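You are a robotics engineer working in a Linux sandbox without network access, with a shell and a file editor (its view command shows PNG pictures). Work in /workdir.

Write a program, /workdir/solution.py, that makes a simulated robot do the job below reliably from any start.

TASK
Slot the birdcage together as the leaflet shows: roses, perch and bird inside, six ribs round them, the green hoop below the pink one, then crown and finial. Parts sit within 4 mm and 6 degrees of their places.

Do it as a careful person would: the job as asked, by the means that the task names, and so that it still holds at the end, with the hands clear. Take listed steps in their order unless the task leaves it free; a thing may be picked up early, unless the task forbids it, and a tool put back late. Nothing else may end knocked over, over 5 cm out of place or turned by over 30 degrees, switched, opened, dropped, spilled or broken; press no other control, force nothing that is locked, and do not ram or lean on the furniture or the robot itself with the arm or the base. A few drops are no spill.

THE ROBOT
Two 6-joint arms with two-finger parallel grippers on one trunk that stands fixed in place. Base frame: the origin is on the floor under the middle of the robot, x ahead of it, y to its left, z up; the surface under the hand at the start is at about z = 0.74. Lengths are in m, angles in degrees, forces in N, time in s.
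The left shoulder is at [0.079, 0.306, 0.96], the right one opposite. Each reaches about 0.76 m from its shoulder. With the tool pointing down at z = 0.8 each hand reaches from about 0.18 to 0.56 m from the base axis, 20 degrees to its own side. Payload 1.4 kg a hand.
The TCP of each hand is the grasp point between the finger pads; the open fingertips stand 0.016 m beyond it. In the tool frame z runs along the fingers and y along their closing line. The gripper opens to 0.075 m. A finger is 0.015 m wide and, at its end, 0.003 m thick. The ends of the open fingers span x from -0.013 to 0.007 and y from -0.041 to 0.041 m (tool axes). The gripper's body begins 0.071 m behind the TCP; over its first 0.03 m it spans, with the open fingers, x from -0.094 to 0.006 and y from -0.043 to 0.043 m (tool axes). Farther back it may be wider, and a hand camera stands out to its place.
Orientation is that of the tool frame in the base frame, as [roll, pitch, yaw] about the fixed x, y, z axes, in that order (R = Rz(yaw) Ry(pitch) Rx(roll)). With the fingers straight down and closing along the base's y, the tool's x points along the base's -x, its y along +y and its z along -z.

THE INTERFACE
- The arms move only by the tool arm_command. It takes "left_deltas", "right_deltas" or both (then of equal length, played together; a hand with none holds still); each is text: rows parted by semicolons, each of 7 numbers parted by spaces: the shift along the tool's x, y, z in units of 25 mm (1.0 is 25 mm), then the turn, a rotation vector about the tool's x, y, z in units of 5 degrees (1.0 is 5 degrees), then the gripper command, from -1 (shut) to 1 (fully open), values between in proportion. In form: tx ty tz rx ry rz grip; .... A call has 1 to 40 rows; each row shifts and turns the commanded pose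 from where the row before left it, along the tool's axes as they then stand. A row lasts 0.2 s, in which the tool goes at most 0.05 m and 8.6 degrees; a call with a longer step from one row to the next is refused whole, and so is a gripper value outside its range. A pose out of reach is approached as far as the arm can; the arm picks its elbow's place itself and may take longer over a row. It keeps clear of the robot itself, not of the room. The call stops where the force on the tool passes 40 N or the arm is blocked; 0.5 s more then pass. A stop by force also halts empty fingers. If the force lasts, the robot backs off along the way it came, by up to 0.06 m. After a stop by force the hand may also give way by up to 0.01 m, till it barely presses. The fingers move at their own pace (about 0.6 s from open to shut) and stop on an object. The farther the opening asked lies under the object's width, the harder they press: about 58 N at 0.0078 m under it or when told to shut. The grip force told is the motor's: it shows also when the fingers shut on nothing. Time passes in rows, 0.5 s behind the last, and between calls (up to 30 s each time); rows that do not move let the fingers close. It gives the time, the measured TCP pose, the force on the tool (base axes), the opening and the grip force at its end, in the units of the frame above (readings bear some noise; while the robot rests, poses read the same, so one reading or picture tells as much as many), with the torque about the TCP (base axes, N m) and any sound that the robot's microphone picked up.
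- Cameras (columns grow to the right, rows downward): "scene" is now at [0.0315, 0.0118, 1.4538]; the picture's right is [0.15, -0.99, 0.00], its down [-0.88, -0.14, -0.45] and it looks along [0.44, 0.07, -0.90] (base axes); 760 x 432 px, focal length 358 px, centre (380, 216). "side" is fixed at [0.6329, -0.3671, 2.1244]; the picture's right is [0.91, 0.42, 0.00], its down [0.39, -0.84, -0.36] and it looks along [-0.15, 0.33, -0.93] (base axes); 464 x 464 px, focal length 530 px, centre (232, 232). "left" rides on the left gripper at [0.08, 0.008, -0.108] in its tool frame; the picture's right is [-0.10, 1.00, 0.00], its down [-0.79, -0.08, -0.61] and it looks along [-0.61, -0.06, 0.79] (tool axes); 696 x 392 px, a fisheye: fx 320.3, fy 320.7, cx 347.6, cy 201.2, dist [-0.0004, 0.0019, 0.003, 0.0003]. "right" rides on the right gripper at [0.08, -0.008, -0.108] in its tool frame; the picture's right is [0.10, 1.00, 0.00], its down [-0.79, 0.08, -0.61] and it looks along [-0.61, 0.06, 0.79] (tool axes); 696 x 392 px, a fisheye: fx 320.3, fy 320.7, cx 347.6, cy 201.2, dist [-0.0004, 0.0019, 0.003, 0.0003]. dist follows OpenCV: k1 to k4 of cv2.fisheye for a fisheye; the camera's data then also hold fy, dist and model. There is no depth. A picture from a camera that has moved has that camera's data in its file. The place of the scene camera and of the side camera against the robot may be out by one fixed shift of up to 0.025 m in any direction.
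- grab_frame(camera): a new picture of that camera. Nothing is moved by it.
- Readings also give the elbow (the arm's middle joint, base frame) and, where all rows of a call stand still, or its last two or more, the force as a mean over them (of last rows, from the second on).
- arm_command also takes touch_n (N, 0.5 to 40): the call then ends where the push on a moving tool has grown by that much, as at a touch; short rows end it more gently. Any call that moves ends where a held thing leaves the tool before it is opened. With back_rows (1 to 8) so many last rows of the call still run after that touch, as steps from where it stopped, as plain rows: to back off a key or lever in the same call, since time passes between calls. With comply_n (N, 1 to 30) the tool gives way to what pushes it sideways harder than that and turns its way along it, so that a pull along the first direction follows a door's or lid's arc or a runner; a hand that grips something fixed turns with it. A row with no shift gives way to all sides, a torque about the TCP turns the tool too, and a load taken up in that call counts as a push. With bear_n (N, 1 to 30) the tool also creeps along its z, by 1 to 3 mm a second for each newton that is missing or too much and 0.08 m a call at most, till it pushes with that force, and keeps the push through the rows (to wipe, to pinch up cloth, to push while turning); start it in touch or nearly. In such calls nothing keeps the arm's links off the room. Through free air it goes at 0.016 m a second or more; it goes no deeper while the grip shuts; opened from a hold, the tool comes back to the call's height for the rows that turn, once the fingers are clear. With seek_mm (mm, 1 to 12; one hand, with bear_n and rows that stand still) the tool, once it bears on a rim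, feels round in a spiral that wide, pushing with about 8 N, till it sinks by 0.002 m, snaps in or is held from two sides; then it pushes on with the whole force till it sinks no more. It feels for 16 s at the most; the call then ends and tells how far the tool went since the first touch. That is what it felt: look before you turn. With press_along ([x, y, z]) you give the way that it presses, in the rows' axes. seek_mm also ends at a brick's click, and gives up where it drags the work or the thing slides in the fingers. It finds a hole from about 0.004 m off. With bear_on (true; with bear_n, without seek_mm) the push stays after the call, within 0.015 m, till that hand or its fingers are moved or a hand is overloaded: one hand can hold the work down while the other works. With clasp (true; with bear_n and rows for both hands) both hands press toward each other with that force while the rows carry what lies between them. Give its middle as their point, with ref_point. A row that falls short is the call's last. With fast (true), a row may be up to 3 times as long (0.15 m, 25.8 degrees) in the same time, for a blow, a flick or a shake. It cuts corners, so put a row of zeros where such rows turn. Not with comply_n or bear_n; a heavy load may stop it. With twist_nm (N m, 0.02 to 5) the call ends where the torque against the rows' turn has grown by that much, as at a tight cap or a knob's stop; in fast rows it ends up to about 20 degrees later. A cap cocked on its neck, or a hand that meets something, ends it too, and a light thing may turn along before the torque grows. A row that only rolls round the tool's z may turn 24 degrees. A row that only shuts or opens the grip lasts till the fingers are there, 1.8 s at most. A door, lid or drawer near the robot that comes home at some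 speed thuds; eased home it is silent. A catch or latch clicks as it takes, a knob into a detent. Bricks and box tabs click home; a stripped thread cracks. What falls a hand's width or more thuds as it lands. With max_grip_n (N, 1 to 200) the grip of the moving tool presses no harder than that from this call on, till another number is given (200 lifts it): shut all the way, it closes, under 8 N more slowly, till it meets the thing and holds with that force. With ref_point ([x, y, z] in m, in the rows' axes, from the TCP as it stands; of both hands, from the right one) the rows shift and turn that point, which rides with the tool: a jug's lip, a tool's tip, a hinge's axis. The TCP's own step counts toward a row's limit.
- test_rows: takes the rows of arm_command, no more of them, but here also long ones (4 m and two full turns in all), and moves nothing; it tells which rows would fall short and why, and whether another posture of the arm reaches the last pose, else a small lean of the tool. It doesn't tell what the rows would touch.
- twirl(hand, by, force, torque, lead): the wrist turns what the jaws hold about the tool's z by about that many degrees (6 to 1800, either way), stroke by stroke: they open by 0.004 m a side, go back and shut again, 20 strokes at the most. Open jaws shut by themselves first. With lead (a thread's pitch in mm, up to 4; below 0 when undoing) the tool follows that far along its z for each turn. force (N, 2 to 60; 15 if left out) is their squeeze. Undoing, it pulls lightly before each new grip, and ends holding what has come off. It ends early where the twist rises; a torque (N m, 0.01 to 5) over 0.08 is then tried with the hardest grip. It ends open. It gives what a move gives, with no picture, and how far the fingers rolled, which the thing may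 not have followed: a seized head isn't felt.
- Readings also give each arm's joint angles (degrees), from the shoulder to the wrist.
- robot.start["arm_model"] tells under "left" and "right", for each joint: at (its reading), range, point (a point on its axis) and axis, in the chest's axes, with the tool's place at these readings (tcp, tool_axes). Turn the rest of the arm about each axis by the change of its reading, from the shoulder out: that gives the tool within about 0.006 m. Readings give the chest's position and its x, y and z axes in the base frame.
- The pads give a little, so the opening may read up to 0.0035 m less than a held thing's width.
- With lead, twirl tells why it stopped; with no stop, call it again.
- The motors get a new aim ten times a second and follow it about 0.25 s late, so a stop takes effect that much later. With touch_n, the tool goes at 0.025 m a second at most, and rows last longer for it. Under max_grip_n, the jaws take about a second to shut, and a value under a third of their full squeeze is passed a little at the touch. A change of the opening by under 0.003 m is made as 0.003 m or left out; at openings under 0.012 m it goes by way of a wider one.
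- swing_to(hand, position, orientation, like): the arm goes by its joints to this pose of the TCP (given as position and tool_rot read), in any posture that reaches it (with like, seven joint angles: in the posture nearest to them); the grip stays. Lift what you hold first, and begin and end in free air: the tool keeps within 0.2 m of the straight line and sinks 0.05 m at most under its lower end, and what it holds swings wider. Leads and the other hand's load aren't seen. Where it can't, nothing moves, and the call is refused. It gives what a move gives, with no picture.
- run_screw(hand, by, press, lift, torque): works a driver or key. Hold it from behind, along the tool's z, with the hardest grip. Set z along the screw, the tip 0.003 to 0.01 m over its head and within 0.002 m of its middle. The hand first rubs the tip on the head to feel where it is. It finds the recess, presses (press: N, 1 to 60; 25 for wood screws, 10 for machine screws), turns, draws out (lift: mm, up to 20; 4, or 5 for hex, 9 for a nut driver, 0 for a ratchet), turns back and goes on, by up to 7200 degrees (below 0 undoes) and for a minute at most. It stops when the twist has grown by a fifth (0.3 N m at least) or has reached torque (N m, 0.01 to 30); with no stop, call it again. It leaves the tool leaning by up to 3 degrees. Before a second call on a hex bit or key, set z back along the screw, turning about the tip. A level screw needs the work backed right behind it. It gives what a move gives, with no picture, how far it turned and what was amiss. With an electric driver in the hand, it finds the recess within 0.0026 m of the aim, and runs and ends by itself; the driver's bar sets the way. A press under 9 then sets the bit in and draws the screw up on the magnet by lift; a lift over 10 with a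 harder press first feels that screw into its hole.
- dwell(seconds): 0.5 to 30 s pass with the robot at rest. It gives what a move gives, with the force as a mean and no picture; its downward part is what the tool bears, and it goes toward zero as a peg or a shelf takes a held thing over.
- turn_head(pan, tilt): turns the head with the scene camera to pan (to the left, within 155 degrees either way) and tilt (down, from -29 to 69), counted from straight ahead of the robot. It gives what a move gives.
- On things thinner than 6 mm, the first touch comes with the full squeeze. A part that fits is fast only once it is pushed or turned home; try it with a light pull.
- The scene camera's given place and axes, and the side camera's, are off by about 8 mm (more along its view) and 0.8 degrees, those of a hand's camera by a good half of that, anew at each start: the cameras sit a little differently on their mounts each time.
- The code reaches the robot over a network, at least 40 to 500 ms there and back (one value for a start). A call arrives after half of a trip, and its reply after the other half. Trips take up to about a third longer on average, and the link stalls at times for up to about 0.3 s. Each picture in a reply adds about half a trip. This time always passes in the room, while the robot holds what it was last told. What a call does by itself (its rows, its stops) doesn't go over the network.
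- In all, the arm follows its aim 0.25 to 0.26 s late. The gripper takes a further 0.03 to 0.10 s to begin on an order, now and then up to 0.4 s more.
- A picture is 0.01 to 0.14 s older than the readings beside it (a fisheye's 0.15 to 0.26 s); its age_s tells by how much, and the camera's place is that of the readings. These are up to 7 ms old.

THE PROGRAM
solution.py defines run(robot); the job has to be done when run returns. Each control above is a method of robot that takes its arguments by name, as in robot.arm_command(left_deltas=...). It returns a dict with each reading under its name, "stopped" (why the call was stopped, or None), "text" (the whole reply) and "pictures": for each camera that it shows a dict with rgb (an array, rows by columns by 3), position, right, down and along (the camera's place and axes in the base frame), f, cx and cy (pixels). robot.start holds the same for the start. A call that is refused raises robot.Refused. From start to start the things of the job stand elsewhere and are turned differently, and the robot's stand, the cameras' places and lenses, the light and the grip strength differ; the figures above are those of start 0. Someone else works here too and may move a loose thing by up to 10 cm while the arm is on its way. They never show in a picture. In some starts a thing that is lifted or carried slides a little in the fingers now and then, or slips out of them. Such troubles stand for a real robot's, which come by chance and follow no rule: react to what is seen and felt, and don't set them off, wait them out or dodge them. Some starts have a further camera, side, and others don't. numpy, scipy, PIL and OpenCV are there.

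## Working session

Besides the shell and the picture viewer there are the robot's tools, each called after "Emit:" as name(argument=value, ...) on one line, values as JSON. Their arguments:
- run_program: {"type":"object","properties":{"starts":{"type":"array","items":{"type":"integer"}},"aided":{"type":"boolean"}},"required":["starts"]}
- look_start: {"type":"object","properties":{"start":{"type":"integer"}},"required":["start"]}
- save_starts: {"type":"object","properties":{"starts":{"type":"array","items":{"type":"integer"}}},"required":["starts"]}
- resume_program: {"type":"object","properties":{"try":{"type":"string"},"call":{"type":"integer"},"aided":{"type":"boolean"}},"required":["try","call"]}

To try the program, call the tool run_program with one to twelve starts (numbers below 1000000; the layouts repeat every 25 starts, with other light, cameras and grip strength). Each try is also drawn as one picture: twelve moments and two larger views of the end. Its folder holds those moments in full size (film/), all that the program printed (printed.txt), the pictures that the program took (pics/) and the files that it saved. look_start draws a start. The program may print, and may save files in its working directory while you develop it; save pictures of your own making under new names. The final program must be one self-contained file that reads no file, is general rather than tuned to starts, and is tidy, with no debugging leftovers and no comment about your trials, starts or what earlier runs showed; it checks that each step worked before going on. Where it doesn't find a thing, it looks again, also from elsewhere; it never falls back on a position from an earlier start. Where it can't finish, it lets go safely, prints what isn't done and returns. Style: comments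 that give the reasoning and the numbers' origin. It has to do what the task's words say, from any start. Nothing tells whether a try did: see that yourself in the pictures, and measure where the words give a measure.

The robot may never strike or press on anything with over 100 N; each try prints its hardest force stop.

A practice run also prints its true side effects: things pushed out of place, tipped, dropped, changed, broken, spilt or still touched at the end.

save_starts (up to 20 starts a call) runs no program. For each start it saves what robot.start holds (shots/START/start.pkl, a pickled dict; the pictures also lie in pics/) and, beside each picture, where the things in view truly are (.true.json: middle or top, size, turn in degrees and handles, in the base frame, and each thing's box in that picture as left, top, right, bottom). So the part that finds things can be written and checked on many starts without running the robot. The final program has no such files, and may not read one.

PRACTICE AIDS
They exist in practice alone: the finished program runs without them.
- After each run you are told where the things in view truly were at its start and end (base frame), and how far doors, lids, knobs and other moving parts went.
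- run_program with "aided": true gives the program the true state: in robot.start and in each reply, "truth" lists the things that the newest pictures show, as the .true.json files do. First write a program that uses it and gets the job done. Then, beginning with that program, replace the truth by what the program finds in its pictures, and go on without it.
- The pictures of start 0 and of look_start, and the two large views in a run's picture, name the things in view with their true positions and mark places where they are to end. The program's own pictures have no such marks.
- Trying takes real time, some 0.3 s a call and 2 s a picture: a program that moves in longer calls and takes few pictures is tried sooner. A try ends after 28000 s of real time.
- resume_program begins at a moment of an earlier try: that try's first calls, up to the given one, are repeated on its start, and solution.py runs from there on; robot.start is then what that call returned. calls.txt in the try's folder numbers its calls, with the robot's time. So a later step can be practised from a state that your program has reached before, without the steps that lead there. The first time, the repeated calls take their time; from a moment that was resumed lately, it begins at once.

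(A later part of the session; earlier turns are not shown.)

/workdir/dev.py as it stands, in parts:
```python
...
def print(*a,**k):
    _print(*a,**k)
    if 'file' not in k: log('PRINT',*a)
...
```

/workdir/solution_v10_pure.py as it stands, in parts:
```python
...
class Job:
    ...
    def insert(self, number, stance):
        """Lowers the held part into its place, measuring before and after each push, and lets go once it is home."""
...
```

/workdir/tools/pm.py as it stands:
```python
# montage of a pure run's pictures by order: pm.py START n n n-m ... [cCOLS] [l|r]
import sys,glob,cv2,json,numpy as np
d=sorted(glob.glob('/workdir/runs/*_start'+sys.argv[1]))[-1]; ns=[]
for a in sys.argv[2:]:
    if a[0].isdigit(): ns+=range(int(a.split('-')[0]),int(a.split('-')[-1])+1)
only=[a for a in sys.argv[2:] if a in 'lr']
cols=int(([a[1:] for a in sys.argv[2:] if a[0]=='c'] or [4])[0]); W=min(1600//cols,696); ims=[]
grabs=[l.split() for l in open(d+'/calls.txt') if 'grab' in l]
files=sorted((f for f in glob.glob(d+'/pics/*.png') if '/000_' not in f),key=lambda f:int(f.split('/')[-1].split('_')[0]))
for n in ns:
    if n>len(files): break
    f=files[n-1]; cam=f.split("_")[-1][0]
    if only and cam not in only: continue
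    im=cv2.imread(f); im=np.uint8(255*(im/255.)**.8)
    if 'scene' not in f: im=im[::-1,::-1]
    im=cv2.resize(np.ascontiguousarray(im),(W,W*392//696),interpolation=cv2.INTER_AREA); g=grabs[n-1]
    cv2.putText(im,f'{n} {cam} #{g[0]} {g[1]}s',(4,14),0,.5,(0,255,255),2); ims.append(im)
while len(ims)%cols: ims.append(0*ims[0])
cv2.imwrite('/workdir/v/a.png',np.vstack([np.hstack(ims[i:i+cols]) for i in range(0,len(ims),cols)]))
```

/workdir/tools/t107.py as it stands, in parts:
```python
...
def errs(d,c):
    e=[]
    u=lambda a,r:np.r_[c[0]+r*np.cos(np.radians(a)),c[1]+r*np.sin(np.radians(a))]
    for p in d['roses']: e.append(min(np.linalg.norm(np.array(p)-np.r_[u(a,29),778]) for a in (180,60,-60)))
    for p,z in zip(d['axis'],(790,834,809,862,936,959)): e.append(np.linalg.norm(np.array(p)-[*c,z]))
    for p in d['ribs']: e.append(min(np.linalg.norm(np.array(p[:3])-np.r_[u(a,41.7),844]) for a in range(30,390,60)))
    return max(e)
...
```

```bash
cd /workdir; sed -n '617,$p' src/l_job.py
```

```text
    # -- Deciding what to do next --------------------------------------------------------------

    def grudge(self, stance):
        return 2 * sum(near_any(np.array(self.failed).reshape(-1, 4, 4), stance.tool, 20, 20))

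    def picks(self, part):
        """The stances for picking a part up. Those that failed before, and those blinded by the beam, come later."""
        room, middle, beam = self.room(part), carry(part.T, part.solid.middle), [(BEAM, inverse(self.rig.board))]

        def cost(stance):
            blind = not in_sight(carry(stand_off(stance), MOUNT[stance.hand][:3, 3]), middle[None], beam, ((), ()))[0]
            return stance.cost + 2 * blind + self.grudge(stance)

        # Where room is short, a narrow margin has to do, or a hold 2 mm higher up, or one that is a little askew.
        tries = ((0, 0.7, GRASPS.get), (0, 0.3, GRASPS.get), (2, 0.3, GRASPS.get), (0, 0.3, askew), (2, 0.3, askew), (2, 0.0, askew))
        found = next(filter(None, (either_hand(room, part.kind, shifted(part.T, Z * up), PICK_LIFT, grasps(part.kind), margin)
                                   for up, margin, grasps in tries)), [])
        return sorted((s._replace(cost=cost(s)) for s in found), key=lambda s: s.cost)

    def placings(self, number, room, grasps, margins=(1.0, 0.4), stopovers=()):
        """The stances for filling a place, or else one of the stopovers, best first."""
        kind, place = PLACES[number][0], self.target(number)
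        poses, extras = map(np.array, zip(*[(place @ twin, 0.0) for twin in twins(kind)], *stopovers))
        found = next(filter(None, (either_hand(room, kind, place, FREE[kind], grasps, margin, inverse(place) @ poses)
                                   for margin in margins)), [])
        which = [np.abs(poses - s.tool @ inverse(s.grasp.G)).sum((1, 2)).argmin() for s in found]
        eyes = moved(np.reshape([s.tool @ MOUNT[s.hand] for s in found], (-1, 4, 4)), Z * ENTRY[kind])
        extras = extras[which] + blindness(eyes, poses[which, :3, 3])
        # A firm hold counts most here, and a camera below the fingers sees a peg best.
        return sorted((s._replace(cost=s.cost + 0.4 * s.grasp.cost ** 2 + max(s.tool[2, 0] + 0.6, 0) + self.grudge(s) + extra)
                       for s, extra in zip(found, extras)), key=lambda s: s.cost)

    def stopovers(self, number, room, placings):
        """Where a part may be put in first and then be taken better: poses, each with the cost of the rest of the way.

        The bird may stand facing elsewhere. A rib may stand in another slot: no wrist can turn it from the rack to a far one."""
        kind = PLACES[number][0]
        if kind == "bird":
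            return [(self.target(number) @ pose(turn(Z * yaw)), 4.5 + abs(yaw) / 90) for yaw in range(-165, 181, 15) if yaw]
        slots = [self.target(n) for n in range(number + 1, len(PLACES)) if kind == PLACES[n][0] == "rib"]
        slots = [T for T in slots if self.vacant(kind, T)]
        grasps = list({id(s.grasp): s.grasp for s in placings}.values())[:24]
        return [(T, onward[0]) for T in slots
                for onward in [direct_pick(either_hand(room, kind, T, FREE[kind], grasps), placings)] if onward]

    def in_the_way(self, part):
        """A wobbly part that this one would touch as it is lifted, or None."""
        swept = cKDTree(np.vstack([carry(part.T, part.solid.skin()) + Z * up for up in range(0, PICK_LIFT, 5)]))
        return next((other for other in self.wobbly() if part not in self.wobbly()
                     and swept.query(carry(other.T, other.solid.skin()))[0].min() < 5), None)

    def plan_pick(self, number):
        """Which loose part to take for a place, and from which stance."""
        kind = PLACES[number][0]
        loose = sorted(self.loose(kind), key=lambda p: np.hypot(*p.T[:2, 3]))
        for other in filter(None, map(self.in_the_way, loose)):
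            for stance in self.picks(other)[:1]:
                return other, stance
        room = self.room(*filter(self.in_cage, loose))
        placings = self.placings(number, room, GRASPS[kind])
        # A rib that isn't in the rack may be in the way, so it comes first. In the rack only the two end ones are free.
        free = [p for p in loose if not in_box(p.T[:3, 3], RACK)] or loose[::max(len(loose) - 1, 1)]
        choice = [(part, picks) for part in free for picks in [self.picks(part)] if picks]
        if not choice:
            self.sight(free[0], self.close_views(free[:1]))         # it may lie otherwise than it seemed to
            raise Trouble("neither hand can get at the %s" % kind)
        plans = [(99, choice[-1][1][0], choice[-1][0])]

        def consider(part, way, extra):
            plans.extend([(way[0] + extra, way[1], part)] if way else [])
            plans.sort(key=lambda plan: plan[0])

        for part, picks in choice:
            consider(part, direct_pick(picks, placings), 0)
        stopovers = self.stopovers(number, room, placings) if plans[0][0] > 7 else []
        for part, picks in choice if stopovers else ():
            grasps = [s.grasp for s in best_of_each(picks).values()][:60]
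            consider(part, direct_pick(picks, self.placings(number, room, grasps, stopovers=stopovers)), 1)
        if plans[0][0] > 9:
            (part, picks), room = choice[-1], self.room(choice[-1][0])
            if kind in ROUND:
                consider(part, find_relay(room, kind, picks, placings, [part.T[:3, :3]]), 2)
            if kind not in ("rose", "finial"):      # these are too small for two hands
                consider(part, find_meeting(room, kind, picks, placings, self.failed), 2)
        _, stance, part = plans[0]
        return part, stance

    @contextlib.contextmanager
    def remembering(self, tool):
        """Trouble in here counts against this pose of the tool in later plans."""
        try:
            yield
        except Trouble:
            self.failed.append(tool)
            raise

    def fetch(self, number):
        for part in self.loose(PLACES[number][0]):
            if self.seated(number, part.T):
                # It has dropped into its place by itself.
                return self.verify(part, number, self.close_views([part]))
        part, stance = self.plan_pick(number)
        self.last_pick = stance.tool
        with self.remembering(stance.tool):
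            self.pick(part, stance)

    def pass_on(self, number):
        """Takes the held part one step on: into its place if this hold serves there, else towards a hold that does."""
        hold, kind = self.hold, self.hold.part.kind
        if hold.troubles:
            self.follow_cage(self.measure())
        if hold.troubles >= 4:
            return self.put_down()
        room, held, relay, meeting = self.room(hold.part), hold.stance(), None, None
        due = kind == PLACES[number][0]                                 # if not, it was only in the way, and is set aside
        number = number if due else first_place(kind)

        def ways_in(stopovers=()):
            return [s for s in self.placings(number, room, [held.grasp], [0.4], stopovers) if due and s.hand == hold.hand]

        ready = ways_in()
        if not ready or ready[0].cost > 6.5:
            placings = self.placings(number, room, GRASPS[kind])
            ready = ways_in(self.stopovers(number, room, placings))
        if not ready or ready[0].cost > (9 if kind == "rib" else 6.5):
            relay = find_relay(room, kind, [held], placings, [hold.rest], 0.4) if kind in ROUND else None
            meeting = None if relay else find_meeting(room, kind, [held], placings, self.failed)
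            if not (ready or relay or meeting):
                meeting = find_meeting(room, kind, [held], go_betweens(kind, held, placings), self.failed)
        if relay and not (ready and ready[0].cost < relay.cost):
            self.failed.append(self.last_pick)
            self.set_down(relay.stance)
        elif meeting and not (ready and ready[0].cost < meeting.cost):
            with self.remembering(meeting.giver_tool):
                self.hand_over(meeting)
        elif ready:
            with self.remembering(ready[0].tool):
                self.insert(number, ready[0])
        else:
            self.put_down()

    def put_down(self):
        hold, kind, room = self.hold, self.hold.part.kind, self.room(self.hold.part)
        self.failed.append(self.last_pick)
        # A rib is hard to get up off the mat, so it goes back into the rack if it can.
        slots = [T for T in IN_RACK if kind == "rib" and hold.troubles < 7 and self.vacant(kind, T)]
        returns = [s for T in slots for s in stances(room, hold.hand, kind, T, FREE[kind], [hold.stance().grasp], 0.4)]
        if returns:
            stance = min(returns, key=lambda s: s.cost + self.grudge(s))
            with self.remembering(stance.tool):
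                return self.insert(first_place(kind), stance)
        stance = find_put_down(room, hold.hand, kind, hold.P, min(hold.width + SPARE, WIDEST))
        if stance is None:
            raise Trouble("there is nowhere to put the %s down" % kind)
        self.set_down(stance)

    def regain(self):
        """After trouble: finds out whether the part is still in the hand."""
        self.audit_due = True
        if self.hold:
            self.hold.troubles += 1
            try:
                self.check_grip()
            except Trouble:
                hand, part, T, self.hold = self.hold.hand, self.hold.part, self.rig.tool(self.hold.hand) @ self.hold.P, None
                self.rig.set_jaws(hand, 20)
                # It may have come to stand right under the fingers, so the hand leaves as if it had.
                points = carry(T, part.solid.skin(5.0))
                part.T = shifted(T, -Z * max((points[:, 2] - support_under(points)).min(), 0))
                with contextlib.suppress(Trouble):
                    self.park(hand)
                part.T = None

    def assemble(self):
        """Works at the first empty place, one step at a time, till all are filled or one can't be."""
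        steps, vain_searches = collections.Counter(), collections.Counter()
        while self.rig.reply["clock"] < PATIENCE and not any(map(self.rig.is_stuck, HANDS)):
            number = next((n for n in range(len(PLACES)) if not self.filling(n)), None)
            kind = None if number is None else PLACES[number][0]
            steps[number] += 1
            try:
                if steps[number] > 30:
                    return
                elif self.hold:
                    self.pass_on(number)
                elif kind and self.lost(kind) and vain_searches[kind] < (1 if self.loose(kind) else 3):
                    vain_searches[kind] += not self.search(kind)
                elif self.audit_due:
                    self.audit()
                elif self.loose(kind):
                    self.fetch(number)
                else:
                    return
            except (Trouble, self.rig.robot.Refused, np.linalg.LinAlgError) as trouble:
                print("Trying again, as", trouble)
                self.regain()

    def finish(self):
        """Leaves both hands empty and clear of the work."""
        with contextlib.suppress(Trouble):
            if self.hold:
                self.put_down()
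        if self.hold:
            # There is no planned spot for it, so it is lowered till it touches and left there.
            hand = self.hold.hand
            with contextlib.suppress(Trouble):
                self.rig.shift(hand, -Z * self.hold.part.T[2, 3], pace=5, touch_n=TOUCH / 2, pressing=True)
                self.let_go(Stance(0, hand, None, None, min(self.hold.width + SPARE, WIDEST), -self.rig.tool(hand)[:3, 2]))
        for hand in 2 * HANDS:
            with contextlib.suppress(Trouble):
                self.park(hand)


def run(robot):
    job = Job(robot)
    with contextlib.suppress(Trouble):
        job.search(earlier=job.rig.first_views)
    job.assemble()
    job.finish()
    missing = [kind for number, (kind, _) in enumerate(PLACES) if not job.filling(number) or job.filling(number).amiss]
    print("Not in place: " + ", ".join(missing) if missing else "The birdcage is together.")
```

Emit:
run_program(starts=[95,97,98,100], aided=false)

```text
start 95: the program ran to its end; ended at 837 s after 554 calls; force stops 0; side effects: none; picture: runs/029_start95/film.png
truly, at the start (base frame, m): small pink rose middle [0.214, -0.015, 0.756], turned -57.0 degrees; small pink rose middle [0.203, 0.058, 0.756], turned 92.0 degrees; small pink rose middle [0.212, -0.171, 0.756], turned -3.0 degrees; gilt perch middle [0.23, 0.192, 0.755], turned -7.0 degrees; blue wooden bird middle [0.27, -0.14, 0.771], turned -70.0 degrees; white cage rib middle [0.436, 0.295, 0.839], turned -180.0 degrees; white cage rib middle [0.436, 0.249, 0.839], turned -180.0 degrees; white cage rib middle [0.436, 0.203, 0.839], turned -180.0 degrees; white cage rib middle [0.436, 0.157, 0.839], turned -180.0 degrees; white cage rib middle [0.436, 0.111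, 0.839], turned -180.0 degrees; white cage rib middle [0.436, 0.065, 0.839], turned -180.0 degrees; green hoop middle [0.445, -0.267, 0.757], turned -90.0 degrees; pink hoop middle [0.445, -0.446, 0.757], turned -90.0 degrees; gilt crown middle [0.232, -0.273, 0.756], turned 28.0 degrees; white finial middle [0.213, -0.349, 0.76], turned 142.0 degrees; birdcage floor middle [0.435, -0.08, 0.758], turned -90.0 degrees
truly, at the end (base frame, m): small pink rose middle [0.451, -0.105, 0.778], turned 63.0 degrees; small pink rose middle [0.451, -0.054, 0.778], turned 46.0 degrees; small pink rose middle [0.407, -0.08, 0.778], turned 103.0 degrees; gilt perch middle [0.436, -0.079, 0.79], turned 91.0 degrees; blue wooden bird middle [0.436, -0.079, 0.834], turned -70.0 degrees; white cage rib middle [0.473, -0.059, 0.844], turned 30.0 degrees; white cage rib middle [0.436, -0.038, 0.844], turned 90.0 degrees; white cage rib middle [0.4, -0.058, 0.844], turned 150.0 degrees; white cage rib middle [0.401, -0.1, 0.844], turned -150.0 degrees; white cage rib middle [0.436, -0.121, 0.844], turned -91.0 degrees; white cage rib middle [0.473, -0.1, 0.844], turned -30.0 degrees; green hoop middle [0.437, -0.08, 0.809], turned -90.0 degrees; pink hoop middle [0.437, -0.079, 0.862], turned -90.0 degrees; gilt crown middle [0.436, -0.08, 0.936], turned 178.0 degrees; white finial middle [0.436, -0.08, 0.959], turned -69.0 degrees; birdcage floor middle [0.436, -0.079, 0.758], turned -90.0 degrees
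The birdcage is together.

start 97: the program ran to its end; ended at 1047 s after 525 calls; force stops 0; side effects: none; picture: runs/029_start97/film.png
truly, at the start (base frame, m): small pink rose middle [0.212, 0.01, 0.756], turned 9.0 degrees; small pink rose middle [0.325, 0.066, 0.762], turned -129.0 degrees; small pink rose middle [0.238, 0.168, 0.762], turned -32.0 degrees; gilt perch middle [0.312, -0.267, 0.754], turned -171.0 degrees; blue wooden bird middle [0.24, -0.275, 0.756], turned 146.0 degrees; white cage rib middle [0.437, 0.245, 0.839], turned 180.0 degrees; white cage rib middle [0.437, 0.199, 0.839], turned 180.0 degrees; white cage rib middle [0.437, 0.153, 0.839], turned 180.0 degrees; white cage rib middle [0.437, 0.107, 0.839], turned 180.0 degrees; white cage rib middle [0.437, 0.061, 0.839], turned 180.0 degrees; white cage rib middle [0.437, 0.015, 0.839], turned 180.0 degrees; green hoop middle [0.445, -0.317, 0.757], turned -90.0 degrees; pink hoop middle [0.445, -0.496, 0.757], turned -90.0 degrees; gilt crown middle [0.302, -0.45, 0.756], turned -160.0 degrees; white finial middle [0.311, -0.311, 0.766], turned -79.0 degrees; birdcage floor middle [0.435, -0.13, 0.758], turned -90.0 degrees
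truly, at the end (base frame, m): small pink rose middle [0.406, -0.13, 0.778], turned -50.0 degrees; small pink rose middle [0.45, -0.105, 0.778], turned -115.0 degrees; small pink rose middle [0.45, -0.155, 0.778], turned -106.0 degrees; gilt perch middle [0.435, -0.13, 0.79], turned 64.0 degrees; blue wooden bird middle [0.435, -0.13, 0.834], turned -70.0 degrees; white cage rib middle [0.435, -0.089, 0.844], turned 90.0 degrees; white cage rib middle [0.4, -0.109, 0.844], turned 150.0 degrees; white cage rib middle [0.399, -0.151, 0.844], turned -150.0 degrees; white cage rib middle [0.435, -0.172, 0.844], turned -90.0 degrees; white cage rib middle [0.471, -0.151, 0.844], turned -30.0 degrees; white cage rib middle [0.471, -0.109, 0.844], turned 30.0 degrees; green hoop middle [0.436, -0.13, 0.809], turned -90.0 degrees; pink hoop middle [0.435, -0.13, 0.862], turned -90.0 degrees; gilt crown middle [0.437, -0.13, 0.936], turned -173.0 degrees; white finial middle [0.436, -0.129, 0.959], turned -5.0 degrees; birdcage floor middle [0.435, -0.13, 0.758], turned -90.0 degrees
The birdcage is together.

start 98: the program ran to its end; ended at 1035 s after 573 calls; force stops 0; side effects: none; picture: runs/029_start98/film.png
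truly, at the start (base frame, m): small pink rose middle [0.294, 0.287, 0.762], turned -32.0 degrees; small pink rose middle [0.201, -0.001, 0.756], turned -5.0 degrees; small pink rose middle [0.271, 0.022, 0.765], turned 119.0 degrees; gilt perch middle [0.321, 0.217, 0.755], turned -118.0 degrees; blue wooden bird middle [0.202, -0.198, 0.75], turned -27.0 degrees; white cage rib middle [0.437, 0.395, 0.839], turned 180.0 degrees; white cage rib middle [0.437, 0.349, 0.839], turned 180.0 degrees; white cage rib middle [0.437, 0.303, 0.839], turned 180.0 degrees; white cage rib middle [0.437, 0.257, 0.839], turned 180.0 degrees; white cage rib middle [0.437, 0.211, 0.839], turned 180.0 degrees; white cage rib middle [0.437, 0.165, 0.839], turned 180.0 degrees; green hoop middle [0.445, -0.167, 0.757], turned -90.0 degrees; pink hoop middle [0.445, -0.346, 0.757], turned -90.0 degrees; gilt crown middle [0.274, -0.251, 0.756], turned 63.0 degrees; white finial middle [0.227, 0.174, 0.766], turned 72.0 degrees; teal craft board middle [0.4, 0.02, 0.753], turned -90.0 degrees
truly, at the end (base frame, m): small pink rose middle [0.45, 0.044, 0.778], turned -1.0 degrees; small pink rose middle [0.407, 0.019, 0.778], turned -141.0 degrees; small pink rose middle [0.45, -0.006, 0.778], turned 179.0 degrees; gilt perch middle [0.435, 0.019, 0.79], turned 124.0 degrees; blue wooden bird middle [0.436, 0.019, 0.834], turned -70.0 degrees; white cage rib middle [0.4, -0.001, 0.844], turned -150.0 degrees; white cage rib middle [0.4, 0.04, 0.844], turned 149.0 degrees; white cage rib middle [0.436, 0.061, 0.844], turned 90.0 degrees; white cage rib middle [0.435, -0.022, 0.844], turned -90.0 degrees; white cage rib middle [0.471, -0.002, 0.844], turned -31.0 degrees; white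 cage rib middle [0.472, 0.04, 0.844], turned 30.0 degrees; green hoop middle [0.435, 0.019, 0.809], turned -90.0 degrees; pink hoop middle [0.435, 0.02, 0.862], turned -89.0 degrees; gilt crown middle [0.434, 0.018, 0.936], turned 137.0 degrees; white finial middle [0.435, 0.018, 0.959], turned 12.0 degrees; teal craft board middle [0.4, 0.02, 0.753], turned -90.0 degrees
Trying again, as the rib sits 4 mm and 0 degrees off its place
The birdcage is together.

start 100: the program ran to its end; ended at 1016 s after 639 calls; force stops 0; side effects: none; picture: runs/029_start100/film.png
truly, at the start (base frame, m): small pink rose middle [0.307, 0.44, 0.762], turned -162.0 degrees; small pink rose middle [0.27, 0.39, 0.762], turned -127.0 degrees; small pink rose middle [0.215, 0.01, 0.756], turned 21.0 degrees; gilt perch middle [0.324, 0.262, 0.754], turned 129.0 degrees; blue wooden bird middle [0.298, -0.102, 0.757], turned -2.0 degrees; white cage rib middle [0.436, 0.445, 0.839], turned -180.0 degrees; white cage rib middle [0.436, 0.399, 0.839], turned -180.0 degrees; white cage rib middle [0.436, 0.353, 0.839], turned -180.0 degrees; white cage rib middle [0.436, 0.307, 0.839], turned -180.0 degrees; white cage rib middle [0.436, 0.261, 0.839], turned -180.0 degrees; white cage rib middle [0.436, 0.215, 0.839], turned -180.0 degrees; green hoop middle [0.445, -0.117, 0.757], turned -90.0 degrees; pink hoop middle [0.445, -0.296, 0.757], turned -90.0 degrees; gilt crown middle [0.234, -0.194, 0.756], turned -16.0 degrees; white finial middle [0.202, -0.137, 0.76], turned 63.0 degrees; teal craft board middle [0.4, 0.07, 0.753], turned -90.0 degrees
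truly, at the end (base frame, m): small pink rose middle [0.449, 0.095, 0.778], turned 108.0 degrees; small pink rose middle [0.449, 0.045, 0.778], turned 84.0 degrees; small pink rose middle [0.406, 0.07, 0.778], turned 80.0 degrees; gilt perch middle [0.435, 0.07, 0.79], turned 122.0 degrees; blue wooden bird middle [0.436, 0.07, 0.834], turned -70.0 degrees; white cage rib middle [0.471, 0.05, 0.844], turned -30.0 degrees; white cage rib middle [0.436, 0.029, 0.844], turned -90.0 degrees; white cage rib middle [0.399, 0.049, 0.844], turned -150.0 degrees; white cage rib middle [0.433, 0.112, 0.844], turned 90.0 degrees; white cage rib middle [0.399, 0.091, 0.844], turned 150.0 degrees; white cage rib middle [0.471, 0.091, 0.844], turned 30.0 degrees; green hoop middle [0.436, 0.07, 0.809], turned -91.0 degrees; pink hoop middle [0.436, 0.071, 0.862], turned -90.0 degrees; gilt crown middle [0.437, 0.07, 0.936], turned 165.0 degrees; white finial middle [0.437, 0.07, 0.959], turned -102.0 degrees; teal craft board middle [0.4, 0.07, 0.753], turned -90.0 degrees
Trying again, as the finial doesn't go into its place
Trying again, as the finial doesn't go into its place
Trying again, as the finial doesn't go into its place
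The birdcage is together.
```

```bash
cd /workdir; du -sh /workdir; cmp solution.py solution_v10_pure.py && echo same; for d in runs/028_* runs/029_*; do cmp -s solution.py $d/solution.py && echo -n "ok " || echo -n "DIFF "; done; echo
cat > tools/t108.py <<'E'
import sys; sys.path.insert(0,'/workdir/tools')
from t107 import *
D={
95:dict(f=(435,-80),roses=[(451,-105,778),(451,-54,778),(407,-80,778)],axis=[(436,-79,790),(436,-79,834),(437,-80,809),(437,-79,862),(436,-80,936),(436,-80,959)],ribs=[(473,-59,844,30),(436,-38,844,90),(400,-58,844,150),(401,-100,844,-150),(436,-121,844,-91),(473,-100,844,-30)],yaw=(-70,-90,-90)),
97:dict(f=(435,-130),roses=[(406,-130,778),(450,-105,778),(450,-155,778)],axis=[(435,-130,790),(435,-130,834),(436,-130,809),(435,-130,862),(437,-130,936),(436,-129,959)],ribs=[(435,-89,844,90),(400,-109,844,150),(399,-151,844,-150),(435,-172,844,-90),(471,-151,844,-30),(471,-109,844,30)],yaw=(-70,-90,-90)),
98:dict(f=(435,20),roses=[(450,44,778),(407,19,778),(450,-6,778)],axis=[(435,19,790),(436,19,834),(435,19,809),(435,20,862),(434,18,936),(435,18,959)],ribs=[(400,-1,844,-150),(400,40,844,149),(436,61,844,90),(435,-22,844,-90),(471,-2,844,-31),(472,40,844,30)],yaw=(-70,-90,-89)),
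100:dict(f=(435,70),roses=[(449,95,778),(449,45,778),(406,70,778)],axis=[(435,70,790),(436,70,834),(436,70,809),(436,71,862),(437,70,936),(437,70,959)],ribs=[(471,50,844,-30),(436,29,844,-90),(399,49,844,-150),(433,112,844,90),(399,91,844,150),(471,91,844,30)],yaw=(-70,-91,-90)),
}
for s,d in D.items():
    c=np.mean([p[:2] for p in d['roses']],0)
    a=max([abs(p[3]%60-30) for p in d['ribs']]+[abs(d['yaw'][0]+70),abs(d['yaw'][1]+90),abs(d['yaw'][2]+90)])
    print(s,'floor moved %.1f'%np.linalg.norm(c-d['f']),'worst vs floor %.1f mm'%errs(d,c),'vs first spot %.1f mm'%errs(d,d['f']),'worst turn',a)
E
python tools/t108.py; N=$(ls runs/029_start100/pics/*.png | grep -v /000_ | wc -l); echo $N; python tools/pm.py 100 $((N-47))-$N c8
```

```text
1.8G	/workdir
same
ok ok ok ok ok ok ok ok ok ok ok ok 
95 floor moved 1.4 worst vs floor 0.9 mm vs first spot 2.3 mm worst turn 1
97 floor moved 0.3 worst vs floor 1.7 mm vs first spot 2.0 mm worst turn 0
98 floor moved 1.2 worst vs floor 1.9 mm vs first spot 2.2 mm worst turn 1
100 floor moved 0.3 worst vs floor 2.3 mm vs first spot 2.0 mm worst turn 1
268
```

View /workdir/runs/029_start100/film.png

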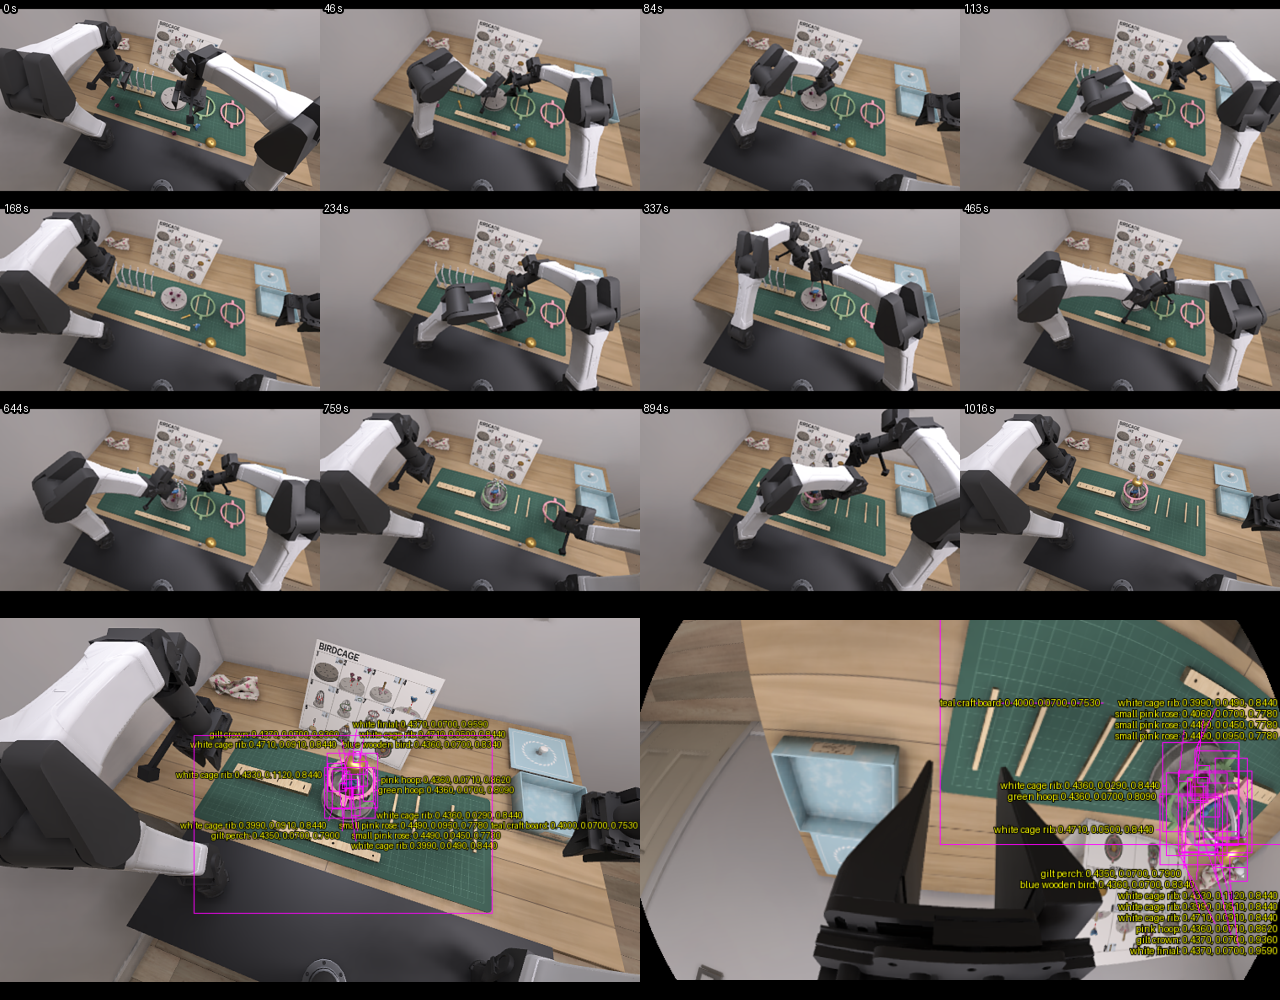

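View /workdir/v/a.png

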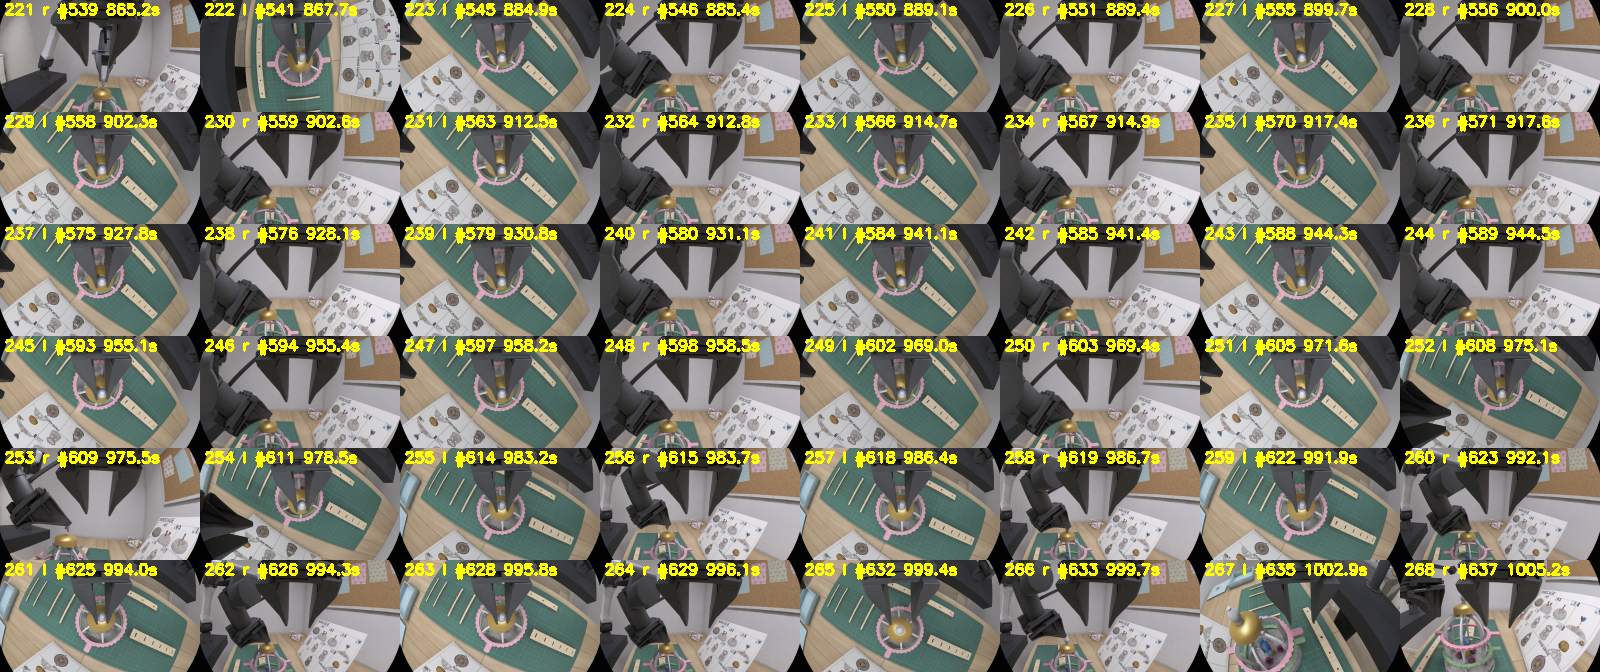

